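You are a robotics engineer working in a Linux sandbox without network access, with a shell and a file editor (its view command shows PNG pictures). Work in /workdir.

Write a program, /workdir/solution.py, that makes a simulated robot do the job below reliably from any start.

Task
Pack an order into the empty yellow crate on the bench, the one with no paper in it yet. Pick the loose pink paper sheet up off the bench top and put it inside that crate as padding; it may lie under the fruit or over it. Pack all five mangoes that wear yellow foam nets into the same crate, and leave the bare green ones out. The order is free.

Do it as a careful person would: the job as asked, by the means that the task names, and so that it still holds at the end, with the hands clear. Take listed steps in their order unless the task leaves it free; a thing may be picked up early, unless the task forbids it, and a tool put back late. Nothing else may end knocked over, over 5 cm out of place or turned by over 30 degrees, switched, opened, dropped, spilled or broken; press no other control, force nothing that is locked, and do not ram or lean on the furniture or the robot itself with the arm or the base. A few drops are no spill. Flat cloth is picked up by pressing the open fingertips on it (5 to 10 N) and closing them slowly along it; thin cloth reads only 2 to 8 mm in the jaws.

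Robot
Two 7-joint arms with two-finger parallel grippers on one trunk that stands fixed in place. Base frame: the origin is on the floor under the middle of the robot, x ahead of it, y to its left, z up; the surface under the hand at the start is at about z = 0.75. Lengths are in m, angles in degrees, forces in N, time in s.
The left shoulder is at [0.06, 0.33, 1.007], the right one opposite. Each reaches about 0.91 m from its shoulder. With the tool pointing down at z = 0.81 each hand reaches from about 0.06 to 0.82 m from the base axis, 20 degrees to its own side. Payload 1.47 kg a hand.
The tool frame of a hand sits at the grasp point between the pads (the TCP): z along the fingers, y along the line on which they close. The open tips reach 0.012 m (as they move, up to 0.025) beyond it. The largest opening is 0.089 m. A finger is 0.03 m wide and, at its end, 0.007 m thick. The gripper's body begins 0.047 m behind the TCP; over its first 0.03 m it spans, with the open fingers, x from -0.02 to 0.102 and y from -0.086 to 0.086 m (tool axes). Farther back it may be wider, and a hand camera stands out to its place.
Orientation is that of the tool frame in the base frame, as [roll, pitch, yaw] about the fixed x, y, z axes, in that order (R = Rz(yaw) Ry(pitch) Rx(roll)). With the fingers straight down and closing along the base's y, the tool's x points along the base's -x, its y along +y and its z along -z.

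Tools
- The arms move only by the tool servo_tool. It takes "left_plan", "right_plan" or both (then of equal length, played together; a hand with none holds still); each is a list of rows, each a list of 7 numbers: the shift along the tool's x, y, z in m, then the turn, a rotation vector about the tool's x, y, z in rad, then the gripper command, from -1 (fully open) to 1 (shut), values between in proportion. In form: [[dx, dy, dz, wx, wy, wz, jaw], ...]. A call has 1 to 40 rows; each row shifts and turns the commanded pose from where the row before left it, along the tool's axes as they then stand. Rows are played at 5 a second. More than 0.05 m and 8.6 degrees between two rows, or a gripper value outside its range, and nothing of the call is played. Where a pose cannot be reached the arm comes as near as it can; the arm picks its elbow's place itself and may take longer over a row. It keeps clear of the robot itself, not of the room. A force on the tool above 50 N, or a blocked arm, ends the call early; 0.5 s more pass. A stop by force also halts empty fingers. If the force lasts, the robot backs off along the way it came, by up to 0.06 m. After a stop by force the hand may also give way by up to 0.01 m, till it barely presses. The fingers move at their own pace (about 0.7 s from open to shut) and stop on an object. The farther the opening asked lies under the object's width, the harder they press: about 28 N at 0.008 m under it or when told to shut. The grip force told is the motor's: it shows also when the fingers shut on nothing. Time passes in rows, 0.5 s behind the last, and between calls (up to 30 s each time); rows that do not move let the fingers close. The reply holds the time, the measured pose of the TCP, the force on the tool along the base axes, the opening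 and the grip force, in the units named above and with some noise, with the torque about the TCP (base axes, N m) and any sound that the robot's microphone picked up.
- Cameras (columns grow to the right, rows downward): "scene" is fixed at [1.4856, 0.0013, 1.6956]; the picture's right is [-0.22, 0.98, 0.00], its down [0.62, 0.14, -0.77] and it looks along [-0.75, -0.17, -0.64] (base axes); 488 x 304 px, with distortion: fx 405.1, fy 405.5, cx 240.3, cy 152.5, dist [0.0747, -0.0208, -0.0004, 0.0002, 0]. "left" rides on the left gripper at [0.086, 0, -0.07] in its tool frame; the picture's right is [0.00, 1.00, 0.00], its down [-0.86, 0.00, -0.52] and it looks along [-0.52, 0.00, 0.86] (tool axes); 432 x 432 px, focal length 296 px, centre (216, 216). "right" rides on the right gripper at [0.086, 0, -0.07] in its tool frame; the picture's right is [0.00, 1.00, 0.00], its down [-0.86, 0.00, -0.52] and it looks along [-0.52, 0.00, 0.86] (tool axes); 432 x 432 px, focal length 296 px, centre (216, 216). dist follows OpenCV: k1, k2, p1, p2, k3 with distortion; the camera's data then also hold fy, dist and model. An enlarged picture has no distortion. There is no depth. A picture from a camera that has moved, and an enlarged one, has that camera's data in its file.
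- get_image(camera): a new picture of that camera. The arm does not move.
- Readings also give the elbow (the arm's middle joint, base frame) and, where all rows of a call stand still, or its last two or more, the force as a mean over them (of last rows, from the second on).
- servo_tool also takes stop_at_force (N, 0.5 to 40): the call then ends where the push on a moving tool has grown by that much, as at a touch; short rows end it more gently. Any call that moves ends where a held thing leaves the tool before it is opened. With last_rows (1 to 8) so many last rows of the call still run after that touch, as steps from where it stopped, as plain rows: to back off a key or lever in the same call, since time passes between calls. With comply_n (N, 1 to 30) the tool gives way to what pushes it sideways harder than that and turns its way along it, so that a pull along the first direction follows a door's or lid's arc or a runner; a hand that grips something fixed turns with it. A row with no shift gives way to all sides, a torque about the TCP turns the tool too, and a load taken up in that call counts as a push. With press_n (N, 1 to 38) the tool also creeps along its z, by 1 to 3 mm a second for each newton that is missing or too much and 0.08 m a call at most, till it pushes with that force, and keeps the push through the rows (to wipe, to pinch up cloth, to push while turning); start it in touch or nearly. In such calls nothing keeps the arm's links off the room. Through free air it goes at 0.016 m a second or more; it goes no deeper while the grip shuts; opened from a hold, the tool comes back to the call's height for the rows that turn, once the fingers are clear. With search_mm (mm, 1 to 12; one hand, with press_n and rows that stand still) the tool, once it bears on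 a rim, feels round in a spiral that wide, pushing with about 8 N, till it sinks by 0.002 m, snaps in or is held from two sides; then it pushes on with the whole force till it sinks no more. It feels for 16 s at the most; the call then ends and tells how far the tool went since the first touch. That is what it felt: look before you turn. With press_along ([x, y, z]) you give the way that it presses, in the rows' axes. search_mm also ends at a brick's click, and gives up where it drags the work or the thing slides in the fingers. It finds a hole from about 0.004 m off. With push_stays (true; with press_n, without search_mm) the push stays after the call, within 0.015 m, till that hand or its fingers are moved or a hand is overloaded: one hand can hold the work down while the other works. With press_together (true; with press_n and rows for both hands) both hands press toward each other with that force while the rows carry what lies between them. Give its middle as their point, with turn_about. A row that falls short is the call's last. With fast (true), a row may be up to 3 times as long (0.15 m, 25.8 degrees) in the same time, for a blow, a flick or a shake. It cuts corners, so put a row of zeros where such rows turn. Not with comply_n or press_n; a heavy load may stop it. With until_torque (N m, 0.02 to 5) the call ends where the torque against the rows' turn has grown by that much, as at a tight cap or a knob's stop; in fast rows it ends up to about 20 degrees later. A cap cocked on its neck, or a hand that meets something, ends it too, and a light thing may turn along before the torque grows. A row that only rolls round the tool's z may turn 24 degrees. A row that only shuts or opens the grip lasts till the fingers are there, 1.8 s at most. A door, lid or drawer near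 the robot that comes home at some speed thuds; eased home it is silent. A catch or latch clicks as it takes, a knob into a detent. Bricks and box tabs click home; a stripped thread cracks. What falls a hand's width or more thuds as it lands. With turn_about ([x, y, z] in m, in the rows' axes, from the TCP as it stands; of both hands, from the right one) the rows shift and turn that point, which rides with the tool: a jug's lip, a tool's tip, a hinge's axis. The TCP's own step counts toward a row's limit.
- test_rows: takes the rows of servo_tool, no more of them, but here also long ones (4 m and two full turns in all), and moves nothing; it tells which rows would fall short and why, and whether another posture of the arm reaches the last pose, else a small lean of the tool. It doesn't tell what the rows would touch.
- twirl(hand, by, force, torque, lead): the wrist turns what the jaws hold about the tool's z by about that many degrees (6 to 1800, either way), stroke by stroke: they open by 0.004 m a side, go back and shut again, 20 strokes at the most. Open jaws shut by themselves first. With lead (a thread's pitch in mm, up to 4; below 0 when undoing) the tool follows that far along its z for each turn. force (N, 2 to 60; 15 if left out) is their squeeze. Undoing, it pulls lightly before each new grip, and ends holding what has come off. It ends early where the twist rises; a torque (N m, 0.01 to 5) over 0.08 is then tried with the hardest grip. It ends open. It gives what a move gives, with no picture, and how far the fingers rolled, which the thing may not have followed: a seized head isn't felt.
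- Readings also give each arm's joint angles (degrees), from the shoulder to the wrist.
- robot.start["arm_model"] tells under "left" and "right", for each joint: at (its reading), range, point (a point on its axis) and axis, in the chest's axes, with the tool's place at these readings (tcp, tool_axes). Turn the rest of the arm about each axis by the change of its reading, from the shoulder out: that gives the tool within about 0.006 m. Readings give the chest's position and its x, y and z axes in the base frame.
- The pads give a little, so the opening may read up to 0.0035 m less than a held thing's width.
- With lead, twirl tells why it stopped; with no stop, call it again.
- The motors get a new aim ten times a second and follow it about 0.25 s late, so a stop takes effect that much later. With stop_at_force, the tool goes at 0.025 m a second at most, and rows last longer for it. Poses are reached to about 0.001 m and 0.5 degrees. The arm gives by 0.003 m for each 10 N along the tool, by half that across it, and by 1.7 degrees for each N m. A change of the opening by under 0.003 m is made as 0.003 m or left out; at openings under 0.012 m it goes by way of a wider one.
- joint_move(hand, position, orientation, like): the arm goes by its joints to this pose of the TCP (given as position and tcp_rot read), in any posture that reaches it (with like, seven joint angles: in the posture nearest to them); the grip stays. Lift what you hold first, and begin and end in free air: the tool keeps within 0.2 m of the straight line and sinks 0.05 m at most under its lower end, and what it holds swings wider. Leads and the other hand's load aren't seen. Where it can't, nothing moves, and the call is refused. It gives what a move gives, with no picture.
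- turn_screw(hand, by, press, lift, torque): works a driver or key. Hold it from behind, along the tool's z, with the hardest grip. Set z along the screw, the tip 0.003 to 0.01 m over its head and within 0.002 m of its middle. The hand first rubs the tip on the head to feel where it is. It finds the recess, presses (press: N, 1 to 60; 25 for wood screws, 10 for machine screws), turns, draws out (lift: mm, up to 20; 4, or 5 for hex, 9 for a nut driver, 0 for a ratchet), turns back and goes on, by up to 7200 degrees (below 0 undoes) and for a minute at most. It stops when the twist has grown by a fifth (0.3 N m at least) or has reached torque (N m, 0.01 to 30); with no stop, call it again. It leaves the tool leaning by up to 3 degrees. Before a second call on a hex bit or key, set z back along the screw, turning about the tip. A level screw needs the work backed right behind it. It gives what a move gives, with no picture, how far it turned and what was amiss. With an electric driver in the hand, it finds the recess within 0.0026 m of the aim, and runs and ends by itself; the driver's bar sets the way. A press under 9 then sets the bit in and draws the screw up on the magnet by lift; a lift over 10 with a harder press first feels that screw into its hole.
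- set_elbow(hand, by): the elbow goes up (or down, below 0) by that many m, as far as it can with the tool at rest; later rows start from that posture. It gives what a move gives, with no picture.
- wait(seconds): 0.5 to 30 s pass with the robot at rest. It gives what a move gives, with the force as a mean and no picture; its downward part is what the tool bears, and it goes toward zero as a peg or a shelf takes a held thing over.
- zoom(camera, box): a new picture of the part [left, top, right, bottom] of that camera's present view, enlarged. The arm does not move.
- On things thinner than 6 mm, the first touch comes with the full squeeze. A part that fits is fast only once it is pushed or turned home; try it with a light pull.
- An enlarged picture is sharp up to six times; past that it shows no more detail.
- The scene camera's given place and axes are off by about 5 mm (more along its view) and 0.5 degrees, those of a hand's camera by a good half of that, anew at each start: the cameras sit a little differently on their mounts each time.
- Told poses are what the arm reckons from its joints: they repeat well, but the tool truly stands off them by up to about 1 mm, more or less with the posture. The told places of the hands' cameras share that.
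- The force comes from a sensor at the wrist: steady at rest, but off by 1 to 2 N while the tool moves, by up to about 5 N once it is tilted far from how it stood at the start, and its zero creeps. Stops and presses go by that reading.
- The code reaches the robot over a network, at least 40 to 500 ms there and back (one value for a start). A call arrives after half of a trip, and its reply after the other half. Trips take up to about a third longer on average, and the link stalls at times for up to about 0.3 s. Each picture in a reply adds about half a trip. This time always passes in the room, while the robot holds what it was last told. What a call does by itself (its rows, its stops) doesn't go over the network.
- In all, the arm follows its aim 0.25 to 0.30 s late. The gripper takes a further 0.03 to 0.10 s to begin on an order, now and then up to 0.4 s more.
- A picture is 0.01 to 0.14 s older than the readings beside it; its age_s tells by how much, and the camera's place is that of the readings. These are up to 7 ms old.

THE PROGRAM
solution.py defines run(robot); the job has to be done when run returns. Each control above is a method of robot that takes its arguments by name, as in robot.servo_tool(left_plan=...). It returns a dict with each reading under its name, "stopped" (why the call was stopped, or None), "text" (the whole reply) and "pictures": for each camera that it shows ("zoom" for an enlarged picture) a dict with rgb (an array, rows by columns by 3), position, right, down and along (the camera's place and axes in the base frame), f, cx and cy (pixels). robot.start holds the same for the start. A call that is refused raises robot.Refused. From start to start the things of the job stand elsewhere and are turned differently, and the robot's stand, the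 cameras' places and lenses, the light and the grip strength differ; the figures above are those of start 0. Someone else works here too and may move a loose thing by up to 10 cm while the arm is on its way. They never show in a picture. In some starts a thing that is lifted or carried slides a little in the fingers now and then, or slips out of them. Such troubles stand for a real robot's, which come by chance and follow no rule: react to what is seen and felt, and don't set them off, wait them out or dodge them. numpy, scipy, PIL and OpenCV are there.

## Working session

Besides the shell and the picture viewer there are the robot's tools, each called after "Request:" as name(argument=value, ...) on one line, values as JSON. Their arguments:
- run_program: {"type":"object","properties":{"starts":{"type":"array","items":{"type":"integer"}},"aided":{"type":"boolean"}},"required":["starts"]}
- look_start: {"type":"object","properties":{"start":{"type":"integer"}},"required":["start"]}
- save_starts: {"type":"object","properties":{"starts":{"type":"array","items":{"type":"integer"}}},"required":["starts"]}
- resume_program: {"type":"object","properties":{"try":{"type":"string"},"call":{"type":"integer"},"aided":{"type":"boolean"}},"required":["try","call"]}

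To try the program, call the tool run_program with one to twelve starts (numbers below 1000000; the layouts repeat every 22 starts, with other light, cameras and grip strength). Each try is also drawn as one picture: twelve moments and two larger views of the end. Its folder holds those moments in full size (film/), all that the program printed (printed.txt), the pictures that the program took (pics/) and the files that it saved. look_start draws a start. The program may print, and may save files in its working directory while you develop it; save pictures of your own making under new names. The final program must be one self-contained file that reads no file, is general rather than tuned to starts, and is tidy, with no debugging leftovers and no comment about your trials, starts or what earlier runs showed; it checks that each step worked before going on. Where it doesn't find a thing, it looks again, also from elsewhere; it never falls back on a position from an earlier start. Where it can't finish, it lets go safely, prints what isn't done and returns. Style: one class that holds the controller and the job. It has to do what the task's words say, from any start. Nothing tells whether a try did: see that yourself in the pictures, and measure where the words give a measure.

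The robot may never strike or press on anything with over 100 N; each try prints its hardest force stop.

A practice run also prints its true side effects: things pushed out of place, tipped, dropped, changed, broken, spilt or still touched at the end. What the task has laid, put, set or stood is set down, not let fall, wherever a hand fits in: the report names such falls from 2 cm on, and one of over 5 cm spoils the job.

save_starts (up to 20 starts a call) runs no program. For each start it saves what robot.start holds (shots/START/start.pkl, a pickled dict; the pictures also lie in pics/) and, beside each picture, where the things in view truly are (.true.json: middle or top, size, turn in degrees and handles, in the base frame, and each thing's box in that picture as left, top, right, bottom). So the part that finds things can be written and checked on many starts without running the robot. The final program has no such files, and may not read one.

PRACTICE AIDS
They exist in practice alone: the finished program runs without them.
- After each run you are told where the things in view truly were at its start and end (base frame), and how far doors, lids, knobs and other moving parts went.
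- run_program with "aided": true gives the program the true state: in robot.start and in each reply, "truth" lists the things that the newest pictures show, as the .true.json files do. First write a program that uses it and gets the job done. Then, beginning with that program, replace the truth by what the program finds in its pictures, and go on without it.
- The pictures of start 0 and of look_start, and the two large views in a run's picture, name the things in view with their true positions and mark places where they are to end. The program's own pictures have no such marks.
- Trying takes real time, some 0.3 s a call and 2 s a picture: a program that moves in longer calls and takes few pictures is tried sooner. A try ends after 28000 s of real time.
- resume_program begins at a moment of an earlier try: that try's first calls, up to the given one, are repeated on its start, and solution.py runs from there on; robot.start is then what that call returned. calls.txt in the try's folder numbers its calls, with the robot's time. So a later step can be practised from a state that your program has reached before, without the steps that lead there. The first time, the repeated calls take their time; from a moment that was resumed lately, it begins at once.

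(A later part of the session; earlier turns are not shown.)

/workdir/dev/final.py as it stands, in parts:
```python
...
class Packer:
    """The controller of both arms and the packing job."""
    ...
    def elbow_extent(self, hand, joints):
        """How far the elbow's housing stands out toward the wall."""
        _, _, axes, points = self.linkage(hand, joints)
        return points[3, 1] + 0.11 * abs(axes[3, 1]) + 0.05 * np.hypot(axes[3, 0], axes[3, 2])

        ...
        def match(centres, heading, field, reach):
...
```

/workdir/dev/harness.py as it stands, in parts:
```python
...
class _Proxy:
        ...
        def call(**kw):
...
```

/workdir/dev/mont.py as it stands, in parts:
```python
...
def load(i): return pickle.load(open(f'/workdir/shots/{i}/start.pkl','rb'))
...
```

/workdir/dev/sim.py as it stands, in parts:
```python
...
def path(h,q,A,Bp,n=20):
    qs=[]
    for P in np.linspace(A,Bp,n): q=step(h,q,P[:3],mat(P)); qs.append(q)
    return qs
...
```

```bash
cd /workdir; cat > dev/qs.py <<'E'
import sys,re
d,h,a,b=sys.argv[1:5]
L=open(d+'/log.txt').read().split('\n'); last=None
for i,l in enumerate(L):
    if '#' in l: call=l.split()[1]
    m=re.match(r' +%s (\[.*?\]).* q (\[.*?\])(.*)'%h,l)
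    if int(a)<=i<=int(b):
        if l.startswith('>>'): print(i,l[:70])
        if m and m[2]!=last: print(i,call[:5],m[1],m[2],m[3]); last=m[2]
E
grep -n "ext 0.\(4[7-9]\|5\)" runs/010_start7/log.txt runs/010_start32/log.txt | cut -c1-60; python3 dev/qs.py runs/010_start7 l 170 300; python3 - <<'E'
import pickle
s=pickle.load(open('/workdir/shots/0/start.pkl','rb')); 
for h in ('left','right'): print(s['arm_model'][h]['range'])
E
```

```text
runs/010_start7/log.txt:3:         l [0.3634, 0.1465, 1.1167
runs/010_start7/log.txt:5:         l [0.5104, 0.2412, 1.2505
runs/010_start32/log.txt:293:         l [0.2822, 0.3562, 0.8
runs/010_start32/log.txt:297:         l [0.2783, 0.3541, 0.8
runs/010_start32/log.txt:299:         l [0.2727, 0.3432, 0.7
runs/010_start32/log.txt:302:         l [0.2729, 0.3433, 0.7
runs/010_start32/log.txt:304:         l [0.2729, 0.3434, 0.7
runs/010_start32/log.txt:306:         l [0.2728, 0.3434, 0.7
runs/010_start32/log.txt:308:         l [0.2729, 0.3434, 0.7
runs/010_start32/log.txt:310:         l [0.273, 0.3435, 0.78
runs/010_start32/log.txt:313:         l [0.2788, 0.3553, 0.8
179 >> pack_mango [left, {place=[  0.6     0.339 125.97 ] netted=True whol
181 servo [0.5914, 0.3524, 0.9753] [9, 8, -15, 108, 12, 60, -66]  ext 0.444
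185 servo [0.5906, 0.3488, 0.8656] [8, 16, -13, 117, 17, 44, -70]  ext 0.439
189 servo [0.5893, 0.3498, 0.8501] [7, 17, -13, 118, 19, 42, -72]  ext 0.439
191 servo [0.5974, 0.3403, 0.7803] [6, 26, -10, 118, 23, 33, -74]  ext 0.433
205 servo [0.5869, 0.3523, 0.8634] [7, 15, -12, 118, 17, 43, -70]  ext 0.441
207 servo [0.5876, 0.3525, 0.9752] [7, 7, -13, 109, 12, 60, -65]  ext 0.446
209 servo [0.6385, 0.2235, 0.9757] [15, 17, -8, 96, 10, 60, -46]  ext 0.418
211 servo [0.6884, 0.0926, 0.9746] [22, 34, -5, 71, 8, 66, -29]  ext 0.375
215 servo [0.6877, 0.0942, 0.7977] [23, 44, -4, 84, 10, 43, -32]  ext 0.361
219 servo [0.6869, 0.0954, 0.9742] [22, 34, -4, 72, 8, 66, -29]  ext 0.376
221 >> survey [left]
223 servo [0.5799, -0.0236, 1.2514] [50, 13, -9, 68, -24, 70, 44]  ext 0.363
226 joint [0.5799, -0.0233, 1.2515] [27, 14, 20, 68, -32, 73, 48]  ext 0.373
228 servo [0.5101, 0.2393, 1.2491] [12, -18, 2, 98, -5, 75, 14]  ext 0.454
241 >> pack_mango [left, {place=[  0.318   0.375 154.231] netted=True whol
243 joint [0.5102, 0.2392, 1.2492] [-8, -19, 16, 98, 1, 75, 9]  ext 0.426
245 servo [0.3118, 0.3781, 0.9751] [-4, -50, -8, 156, -3, 70, -35]  ext 0.440
249 servo [0.3136, 0.3764, 0.8653] [-4, -40, -9, 170, -4, 46, -35]  ext 0.445
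253 servo [0.3136, 0.3754, 0.8506] [-4, -38, -9, 171, -5, 43, -35]  ext 0.446
255 servo [0.319, 0.3721, 0.7809] [-1, -19, -12, 174, -2, 20, -36]  ext 0.458
258 servo [0.3189, 0.3722, 0.781] [-1, -19, -13, 174, -2, 20, -37]  ext 0.459
266 servo [0.3189, 0.3725, 0.7818] [-1, -19, -13, 174, -2, 21, -37]  ext 0.459
269 servo [0.3118, 0.3757, 0.865] [-4, -41, -9, 170, -4, 47, -34]  ext 0.445
271 servo [0.3123, 0.3762, 0.975] [-5, -50, -6, 156, -2, 70, -35]  ext 0.437
273 servo [0.4374, 0.2356, 0.9758] [6, -21, 6, 138, 6, 56, -24]  ext 0.448
275 servo [0.562, 0.0955, 0.9741] [12, 9, 13, 108, 1, 54, -15]  ext 0.420
277 servo [0.6851, -0.0437, 0.9755] [24, 48, 13, 50, -7, 70, -12]  ext 0.338
281 servo [0.6855, -0.0444, 0.7933] [23, 55, 12, 67, -8, 46, -12]  ext 0.336
283 servo [0.6858, -0.0446, 0.7937] [23, 56, 12, 67, -8, 46, -12]  ext 0.336
285 servo [0.6851, -0.0448, 0.9757] [24, 48, 13, 50, -7, 70, -12]  ext 0.337
287 >> survey [left]
289 servo [0.5781, -0.0233, 1.2487] [40, 12, 3, 69, -27, 71, 46]  ext 0.369
292 joint [0.5783, -0.0237, 1.2492] [32, 13, 13, 69, -30, 72, 47]  ext 0.372
294 servo [0.509, 0.2403, 1.2494] [15, -18, 0, 98, -6, 75, 15]  ext 0.459
[[-175.0, 175.0], [-116.0, 118.0], [-175.0, 175.0], [-3.0, 181.0], [-175.0, 175.0], [-95.0, 178.0], [-175.0, 175.0]]
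[[-175.0, 175.0], [-116.0, 118.0], [-175.0, 175.0], [-3.0, 181.0], [-175.0, 175.0], [-95.0, 178.0], [-175.0, 175.0]]
```

```bash
cd /workdir; python3 dev/qs.py runs/010_start6 r 280 500 | cut -c1-110
```

```text
296 >> pack_mango [right, {place=[   0.424   -0.043 -147.43 ] netted=True 
298 servo [0.412, -0.0509, 0.9744] [82, -14, -40, 130, -14, 52, 17]  
302 servo [0.3862, -0.0422, 0.9753] [78, -14, -32, 130, -18, 56, 57]  
306 servo [0.3851, -0.0432, 0.8647] [76, -2, -32, 140, -14, 36, 56]  
310 servo [0.3846, -0.0412, 0.8498] [76, 0, -32, 141, -13, 33, 57]  
312 servo [0.397, -0.0423, 0.7819] [75, 13, -31, 141, -1, 21, 47]  
321 servo [0.3966, -0.0431, 0.7818] [75, 13, -31, 141, -1, 20, 47]  
325 servo [0.3965, -0.0429, 0.7823] [75, 13, -31, 141, -2, 20, 47]  
328 servo [0.3819, -0.0419, 0.8645] [78, -3, -34, 140, -15, 37, 58]  
330 servo [0.3819, -0.0419, 0.9742] [80, -15, -32, 130, -18, 57, 59]  
332 servo [0.5925, -0.0522, 0.9751] [67, 17, -42, 105, 10, 45, 13]  
334 servo [0.8021, -0.0602, 0.9755] [32, 54, -26, 47, 26, 57, -9]  
338 servo [0.8016, -0.0607, 0.7865] [33, 65, -22, 60, 31, 34, -15]  
342 servo [0.8018, -0.061, 0.9751] [31, 54, -25, 48, 24, 56, -9]  
344 >> survey [right]
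346 servo [0.5806, -0.1035, 1.2498] [74, -6, -40, 90, -26, 62, 38]  
349 servo [0.4479, -0.5701, 1.2518] [62, -44, -53, 86, -38, 96, -2]  
363 >> pack_mango [right, {place=[   0.358   -0.609 -161.312] netted=True 
365 joint [0.4481, -0.5706, 1.2515] [61, -43, -53, 86, -37, 95, -3]  
367 servo [0.3442, -0.6123, 0.975] [42, -69, -64, 129, -54, 86, -21]  
371 servo [0.3444, -0.6124, 0.865] [41, -73, -79, 138, -67, 75, -19]  
375 servo [0.3457, -0.6119, 0.8497] [42, -73, -81, 139, -69, 73, -18]  
377 servo [0.3571, -0.6086, 0.7809] [46, -74, -93, 139, -80, 66, -15]  
380 servo [0.357, -0.6087, 0.781] [46, -75, -93, 139, -79, 66, -16]  
390 servo [0.3568, -0.6085, 0.7814] [46, -75, -93, 139, -79, 67, -16]  
395 servo [0.3443, -0.6119, 0.8639] [41, -72, -79, 138, -67, 74, -19]  
397 joint [0.3445, -0.6123, 0.8644] [53, -112, -67, 137, -88, 111, -12]  
399 servo [0.3432, -0.6132, 0.9749] [55, -92, -57, 127, -68, 107, -11]  
401 joint [0.3433, -0.6129, 0.9747] [53, -88, -59, 127, -66, 104, -12]  
403 joint [0.3433, -0.6131, 0.9747] [51, -84, -60, 127, -63, 100, -14]  
405 servo [0.4947, -0.4802, 0.9748] [77, -73, -67, 122, -64, 86, 6]  
407 servo [0.6465, -0.3468, 0.9751] [113, -66, -80, 100, -69, 80, 17]  
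409 servo [0.7989, -0.2107, 0.976] [161, -69, -97, 48, -73, 81, 9]  
413 servo [0.8008, -0.2109, 0.7925] [154, -83, -102, 62, -83, 65, 16]  
417 servo [0.801, -0.2091, 0.9757] [161, -70, -96, 48, -74, 82, 9]  
419 >> survey [right]
421 joint [0.8014, -0.2089, 0.9758] [166, -87, -55, 48, -115, 100, 8]  
423 servo [0.5847, -0.1041, 1.2496] [162, -68, -43, 84, -111, 122, 56]  
426 servo [0.4513, -0.5703, 1.2506] [116, -79, -14, 82, -99, 145, 16]  
440 >> pack_mango [right, {place=[  0.288  -0.48  174.027] netted=True who
442 servo [0.281, -0.4792, 0.9743] [80, -116, -34, 144, -62, 139, 49]  
446 servo [0.2803, -0.4792, 0.867] [48, -116, -63, 160, -77, 118, 30]  
450 servo [0.2753, -0.4805, 0.8501] [42, -114, -68, 162, -79, 115, 27]  
452 servo [0.2808, -0.481, 0.7807] [32, -95, -87, 166, -90, 91, 22]  
455 servo [0.2807, -0.4813, 0.7807] [31, -95, -87, 166, -90, 90, 22]  
466 servo [0.2749, -0.4798, 0.8651] [36, -95, -65, 162, -70, 98, 24]  
468 joint [0.2743, -0.4792, 0.8648] [7, -53, -48, 166, -42, 58, 1]  
470 servo [0.2736, -0.4805, 0.9751] [9, -60, -35, 154, -30, 78, 0]  
472 servo [0.4754, -0.363, 0.9761] [39, -12, -39, 125, -13, 67, -12]  
474 servo [0.6728, -0.2455, 0.9744] [26, 44, -31, 55, 14, 93, -42]  
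478 servo [0.6742, -0.2423, 0.8058] [29, 51, -29, 73, 17, 70, -42]  
484 servo [0.6747, -0.243, 0.9757] [25, 45, -29, 54, 13, 94, -41]  
486 >> survey [right]
488 servo [0.5872, -0.1049, 1.2502] [63, -3, -32, 88, -23, 62, 35]  
491 servo [0.4494, -0.5712, 1.2493] [56, -39, -54, 87, -32, 92, -6]  
```

```bash
cd /workdir; python3 dev/qs.py runs/010_start7 l 0 60 | cut -c1-110; python3 dev/qs.py runs/010_start32 l 280 320 | cut -c1-110;  python3 - <<'E'
import pickle,sys,numpy as np
sys.path.insert(0,'dev'); import final as F
for i in range(11):
    class R: start=pickle.load(open(f'/workdir/shots/{i}/start.pkl','rb'))
    k=F.Packer(R()); s=R.start
    print(i,s['left_position'],np.round(s['left_joint angles']),'%.3f'%k.elbow_extent('left',np.array(s['left_joint angles'])),s['right_position'],np.round(s['right_joint angles']))
E
```

```text
0 >> survey [right]
2 joint [0.3634, 0.1465, 1.1167] [68, -27, -27, 115, -12, 90, -136]  ext 0.536
4 servo [0.5104, 0.2412, 1.2505] [30, -18, -12, 97, -11, 76, 18]  ext 0.480
26 >> pack_sheet []
29 joint [0.5102, 0.2406, 1.2505] [-10, -19, 18, 97, 3, 75, 8]  ext 0.422
31 servo [0.3903, 0.1078, 0.9739] [13, -15, 19, 130, 5, 64, -59]  ext 0.439
37 servo [0.3885, 0.1025, 0.7853] [14, 7, 20, 143, -5, 30, -52]  ext 0.411
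44 servo [0.3875, 0.1043, 0.9749] [14, -15, 19, 130, 5, 64, -60]  ext 0.439
50 servo [0.3891, 0.1068, 0.7845] [14, 7, 20, 144, -5, 30, -52]  ext 0.412
57 servo [0.3895, 0.1068, 0.7634] [14, 11, 19, 144, -8, 26, -50]  ext 0.407
284 >> pack_mango [left, {place=[  0.278   0.341 151.565] netted=True whol
286 joint [0.5104, 0.2379, 1.2492] [0, -18, 11, 98, -2, 74, 12]  ext 0.438
288 servo [0.2842, 0.338, 0.9751] [5, -48, -4, 153, -5, 80, -24]  ext 0.465
292 servo [0.2822, 0.3562, 0.8642] [4, -40, -18, 167, -5, 58, -36]  ext 0.475
296 servo [0.2783, 0.3541, 0.8502] [3, -39, -19, 169, -4, 55, -37]  ext 0.475
298 servo [0.2727, 0.3432, 0.7806] [7, -25, -22, 175, -2, 35, -39]  ext 0.479
305 servo [0.2728, 0.3434, 0.7801] [8, -24, -22, 175, -2, 35, -39]  ext 0.479
307 servo [0.2729, 0.3434, 0.7803] [8, -25, -22, 175, -2, 35, -39]  ext 0.479
312 servo [0.2788, 0.3553, 0.8641] [3, -41, -18, 168, -5, 58, -36]  ext 0.473
314 joint [0.2789, 0.3553, 0.8641] [-12, -40, -2, 168, 7, 59, -46]  ext 0.421
316 servo [0.2792, 0.3564, 0.9748] [-12, -47, -2, 153, 6, 81, -43]  ext 0.414
317 >> set_on_bench [left]
319 servo [0.3593, 0.1516, 0.9758] [-5, -27, 29, 138, 19, 68, -4]  ext 0.417
0 [0.3808, 0.0913, 1.1189] [  56.  -15.  -16.  107.   -4.   88. -140.] 0.477 [0.3339, -0.2033, 1.1517] [  68.  -37.  -26.  114.  -15.   99. -137.]
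1 [0.3797, 0.0963, 1.2041] [  44.  -10.   -7.   88.   -1.  102. -143.] 0.452 [0.3421, -0.1917, 1.1326] [  68.  -36.  -27.  117.  -15.   95. -136.]
2 [0.3773, 0.1037, 1.1335] [  44.  -16.   -7.  106.   -2.   90. -142.] 0.473 [0.3451, -0.185, 1.1437] [  69.  -34.  -27.  114.  -15.   96. -136.]
3 [0.37, 0.129, 1.169] [  51.  -18.  -14.  101.   -4.   96. -143.] 0.489 [0.3374, -0.1988, 1.1265] [  68.  -38.  -27.  119.  -16.   95. -136.]
4 [0.3738, 0.1181, 1.166] [  64.  -18.  -24.  100.   -7.   96. -139.] 0.494 [0.3339, -0.2041, 1.2182] [  70.  -31.  -26.   99.  -14.  109. -138.]
5 [0.3844, 0.0741, 1.1693] [  34.   -9.    3.   94.    0.   96. -142.] 0.443 [0.3333, -0.2048, 1.1815] [  69.  -35.  -26.  108.  -15.  104. -136.]
6 [0.3584, 0.1566, 1.1575] [  62.  -26.  -23.  108.  -10.   96. -140.] 0.527 [0.3412, -0.1921, 1.1788] [  70.  -33.  -27.  107.  -14.  102. -136.]
7 [0.3634, 0.1466, 1.1168] [  70.  -27.  -28.  115.  -13.   90. -136.] 0.539 [0.3419, -0.19, 1.2019] [  70.  -30.  -27.  101.  -14.  106. -137.]
8 [0.3738, 0.1161, 1.1553] [  46.  -17.   -9.  103.   -3.   94. -143.] 0.479 [0.3477, -0.1793, 1.1428] [  69.  -33.  -27.  113.  -14.   96. -136.]
9 [0.3858, 0.0672, 1.1945] [  34.   -6.    4.   86.    0.  100. -142.] 0.433 [0.3282, -0.2136, 1.1336] [  68.  -40.  -27.  119.  -17.   98. -135.]
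10 [0.3795, 0.0989, 1.1286] [  52.  -16.  -14.  106.   -4.   89. -141.] 0.478 [0.3341, -0.2055, 1.2051] [  70.  -33.  -26.  102.  -14.  107. -137.]
```

```bash
cd /workdir; python3 - <<'E'
import re,glob
for d in sorted(glob.glob('runs/010_start*')):
    L=open(d+'/log.txt').read().split('\n')
    for i,l in enumerate(L):
        if 'press_n' in l:
            s={'l':[],'r':[]}
            for m in L[i:i+26]:
                x=re.match(r' +(\w) \[.*?, .*?, (.*?)\].*gap (\S+) (\S+)',m)
                if x: s[x[1]].append('%.1f/%s'%(float(x[3])*1e3,x[4]))
            print(d[5:],*s['l'][:6],'|',*s['r'][:6])
E
python3 dev/sum.py runs/010_start{2,5,6,7,8,22,31,32} | grep setdown | python3 -c "
import sys
for l in sys.stdin: print([('%.0f'%((z-0.792)*1e3))+('' if s else 'n') for z,f,s in eval(l.split('setdown')[1])])"
```

```text
010_start2 5.8/3.3 1.6/27.8 1.6/27.9 1.6/28.1 1.6/28.4 1.6/28.0 | 2.9/7.6 2.6/6.8 2.6/6.9 2.6/6.1 2.6/6.8 2.6/6.6
010_start22 6.8/4.2 1.5/24.6 1.5/24.2 1.5/24.9 1.5/24.9 1.5/24.4 | 2.7/8.2 2.4/7.3 2.0/6.8 2.0/6.9 2.0/6.7 2.4/6.5
010_start3 2.9/3.1 1.6/20.4 1.6/20.0 1.6/19.4 1.6/20.0 1.6/20.1 | 3.6/5.5 3.2/4.3 2.9/3.0 2.3/2.8 2.3/2.4 2.3/2.5
010_start31 2.0/7.4 2.0/7.2 2.0/7.6 2.0/7.6 2.0/7.1 2.0/7.6 | 2.3/4.7 2.0/3.5 2.0/3.5 2.0/3.9 2.0/3.4 2.0/4.2
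010_start32 2.0/9.0 2.0/9.4 1.6/8.6 1.6/9.1 1.6/8.8 1.6/9.0 | 1.6/23.8 1.6/24.1 1.6/23.6 1.6/24.0 1.6/23.5 1.6/24.0
010_start5 1.6/27.8 1.6/27.7 1.6/27.9 1.6/28.4 1.6/27.9 1.6/28.0 | 3.2/5.9 2.4/4.1 1.9/2.8 1.9/3.0 1.9/2.5 1.9/2.9
010_start6 2.4/7.3 2.4/6.6 2.4/6.8 2.4/6.7 2.4/6.4 2.4/6.7 | 1.5/27.8 1.5/27.9 1.5/27.7 1.5/27.8 1.5/27.8 1.5/28.0
010_start7 1.5/27.1 1.5/28.2 1.5/27.9 1.5/28.1 1.5/28.1 1.5/27.9 | 4.1/5.9 2.8/2.7 1.5/27.7 1.5/27.5 1.5/27.8 1.5/27.8
010_start8 5.2/3.4 1.6/28.2 1.6/27.7 1.6/27.9 1.6/28.2 1.6/28.2 | 2.0/28.0 2.0/27.8 2.0/28.2 2.0/27.3 2.0/27.7 2.0/27.8
['-11', '10', '9', '-3', '3', '1', '3']
['15', '8', '8', '-10', '6', '-2', '-10', '35', '32', '2', '22', '19', '35', '30', '30']
['-2', '8', '6', '-12', '-6', '0', '14', '11']
['9', '9', '6', '1', '0', '8']
['23', '21', '-8', '21', '20', '-9', '-1', '13', '7', '-4']
['5', '8', '3', '3', '1', '17', '5']
['7', '5', '-5', '4', '0', '2']
['1', '-11', '2', '-11', '26', '22', '19', '17', '15', '12', '10', '5']
```

```bash
cd /workdir; grep -n "press_n" runs/010_start31/log.txt; sed -n 18,26p runs/010_start31/calls.txt; cat > solution.py <<'E'
import numpy as np
OPEN=0.0887
def run(robot):
    H=('left','right')
    def j(*ws,**k):
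        return robot.servo_tool(**{h+'_plan':[[0,0,0,0,0,0,1-2*w/OPEN] for w in ws] for h in H},**k)
    def f(tag,r): print(tag,r['time'],r['stopped'],*['%.1f/%.1f z%.4f F%.1f'%(r[h+'_finger_gap']*1e3,r[h+'_grasp_force'],r[h+'_position'][2],r[h+'_contact_force'][2]) for h in H])
    f('start',robot.start)
    f('wait',robot.wait(seconds=1))
    f('shut',j(0,0))
    for w in (0.006,0.013,0.013,0.02):
        f('open %.3f'%w,j(w))
        f('shut',j(0))
        f('wait',robot.wait(seconds=1))
E
```

```text
46:   #21 servo_tool t=43.6 {'press_n': 7}  
18 28.2 s get_image
19 30.6 s servo_tool
20 32.8 s servo_tool
21 43.6 s servo_tool
22 44.8 s servo_tool
23 48.3 s servo_tool
24 48.5 s get_image
25 52.9 s servo_tool
26 53.2 s get_image
```

Request:
resume_program(try="010_start31", call=21)

```text
start 31: the program ran to its end; ended at 78 s after 14 calls; force stops 0; side effects: sheet is still touched; picture: runs/012_start31/film.png
truly, at the start (base frame, m): pink paper sheet middle [0.39, -0.15, 0.751], its own corners [[0.236, 0.072, 0.75], [0.244, -0.378, 0.75], [0.544, -0.372, 0.75], [0.536, 0.077, 0.75]], 100% lying open; crate marked MEDIUM middle [0.777, -0.116, 0.825], turned -91.0 degrees; sleeved mango middle [0.385, 0.297, 0.782], turned -177.0 degrees; sleeved mango middle [0.463, 0.175, 0.781], turned 4.0 degrees; sleeved mango middle [0.655, 0.221, 0.782], turned -171.0 degrees; sleeved mango middle [0.431, -0.481, 0.782], turned 42.0 degrees; sleeved mango middle [0.256, -0.605, 0.779], turned -51.0 degrees
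truly, at the end (base frame, m): pink paper sheet middle [0.393, -0.151, 0.764], its own corners [[0.284, 0.07, 0.765], [0.295, -0.371, 0.761], [0.5, -0.375, 0.754], [0.492, 0.068, 0.807]], 71% lying open; crate marked MEDIUM middle [0.777, -0.116, 0.825], turned -91.0 degrees; sleeved mango middle [0.385, 0.297, 0.782], turned -177.0 degrees; sleeved mango middle [0.463, 0.175, 0.781], turned 4.0 degrees; sleeved mango middle [0.655, 0.221, 0.782], turned -171.0 degrees; sleeved mango middle [0.431, -0.481, 0.782], turned 42.0 degrees; sleeved mango middle [0.256, -0.605, 0.779], turned -51.0 degrees; foam sleeve middle [0.69, -0.484, 0.758], its own corners [[0.626, -0.46, 0.759], [0.63, -0.518, 0.76], [0.754, -0.509, 0.757], [0.75, -0.451, 0.76]], 100% lying open; foam sleeve middle [0.71, -0.56, 0.77], its own corners [[0.66, -0.606, 0.773], [0.713, -0.628, 0.775], [0.761, -0.514, 0.766], [0.708, -0.492, 0.771]], 100% lying open; foam sleeve middle [0.715, -0.561, 0.757], its own corners [[0.654, -0.529, 0.76], [0.651, -0.587, 0.756], [0.776, -0.593, 0.76], [0.779, -0.535, 0.757]], 100% lying open; foam sleeve middle [0.695, -0.637, 0.758], its own corners [[0.638, -0.598, 0.757], [0.629, -0.655, 0.761], [0.752, -0.676, 0.758], [0.761, -0.618, 0.759]], 100% lying open
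start 43.6 None 2.0/7.6 z0.7763 F6.8 2.3/5.0 z0.7756 F6.5
wait 45.3 None 2.0/7.5 z0.7763 F7.1 2.3/4.3 z0.7756 F6.4
shut 46.5 None 2.0/8.0 z0.7763 F6.9 2.3/5.2 z0.7756 F6.5
open 0.006 48.1 None 5.9/0.1 z0.7768 F0.9 6.5/0.2 z0.7760 F0.4
shut 49.3 None 1.6/18.8 z0.7765 F2.2 1.6/17.7 z0.7763 F0.6
wait 51.0 None 1.6/19.3 z0.7765 F2.6 1.6/18.2 z0.7763 F0.7
open 0.013 52.6 None 12.8/0.0 z0.7768 F1.2 12.4/0.0 z0.7760 F2.9
shut 58.3 None 2.0/5.8 z0.7765 F2.5 1.6/20.0 z0.7760 F0.8
wait 60.1 None 2.0/5.6 z0.7766 F2.3 1.6/20.0 z0.7760 F1.0
open 0.013 61.2 None 12.8/0.1 z0.7769 F1.7 12.4/0.1 z0.7762 F3.1
shut 67.0 None 1.6/19.7 z0.7769 F1.2 2.3/1.8 z0.7759 F2.2
wait 68.7 None 1.6/19.6 z0.7769 F0.9 2.3/3.0 z0.7759 F2.1
open 0.020 69.9 None 19.6/0.0 z0.7770 F3.1 19.6/0.0 z0.7763 F1.9
shut 75.7 None 2.0/5.4 z0.7767 F2.1 2.0/6.6 z0.7763 F1.0
wait 77.4 None 2.0/5.7 z0.7767 F2.1 2.0/7.3 z0.7763 F1.1
```

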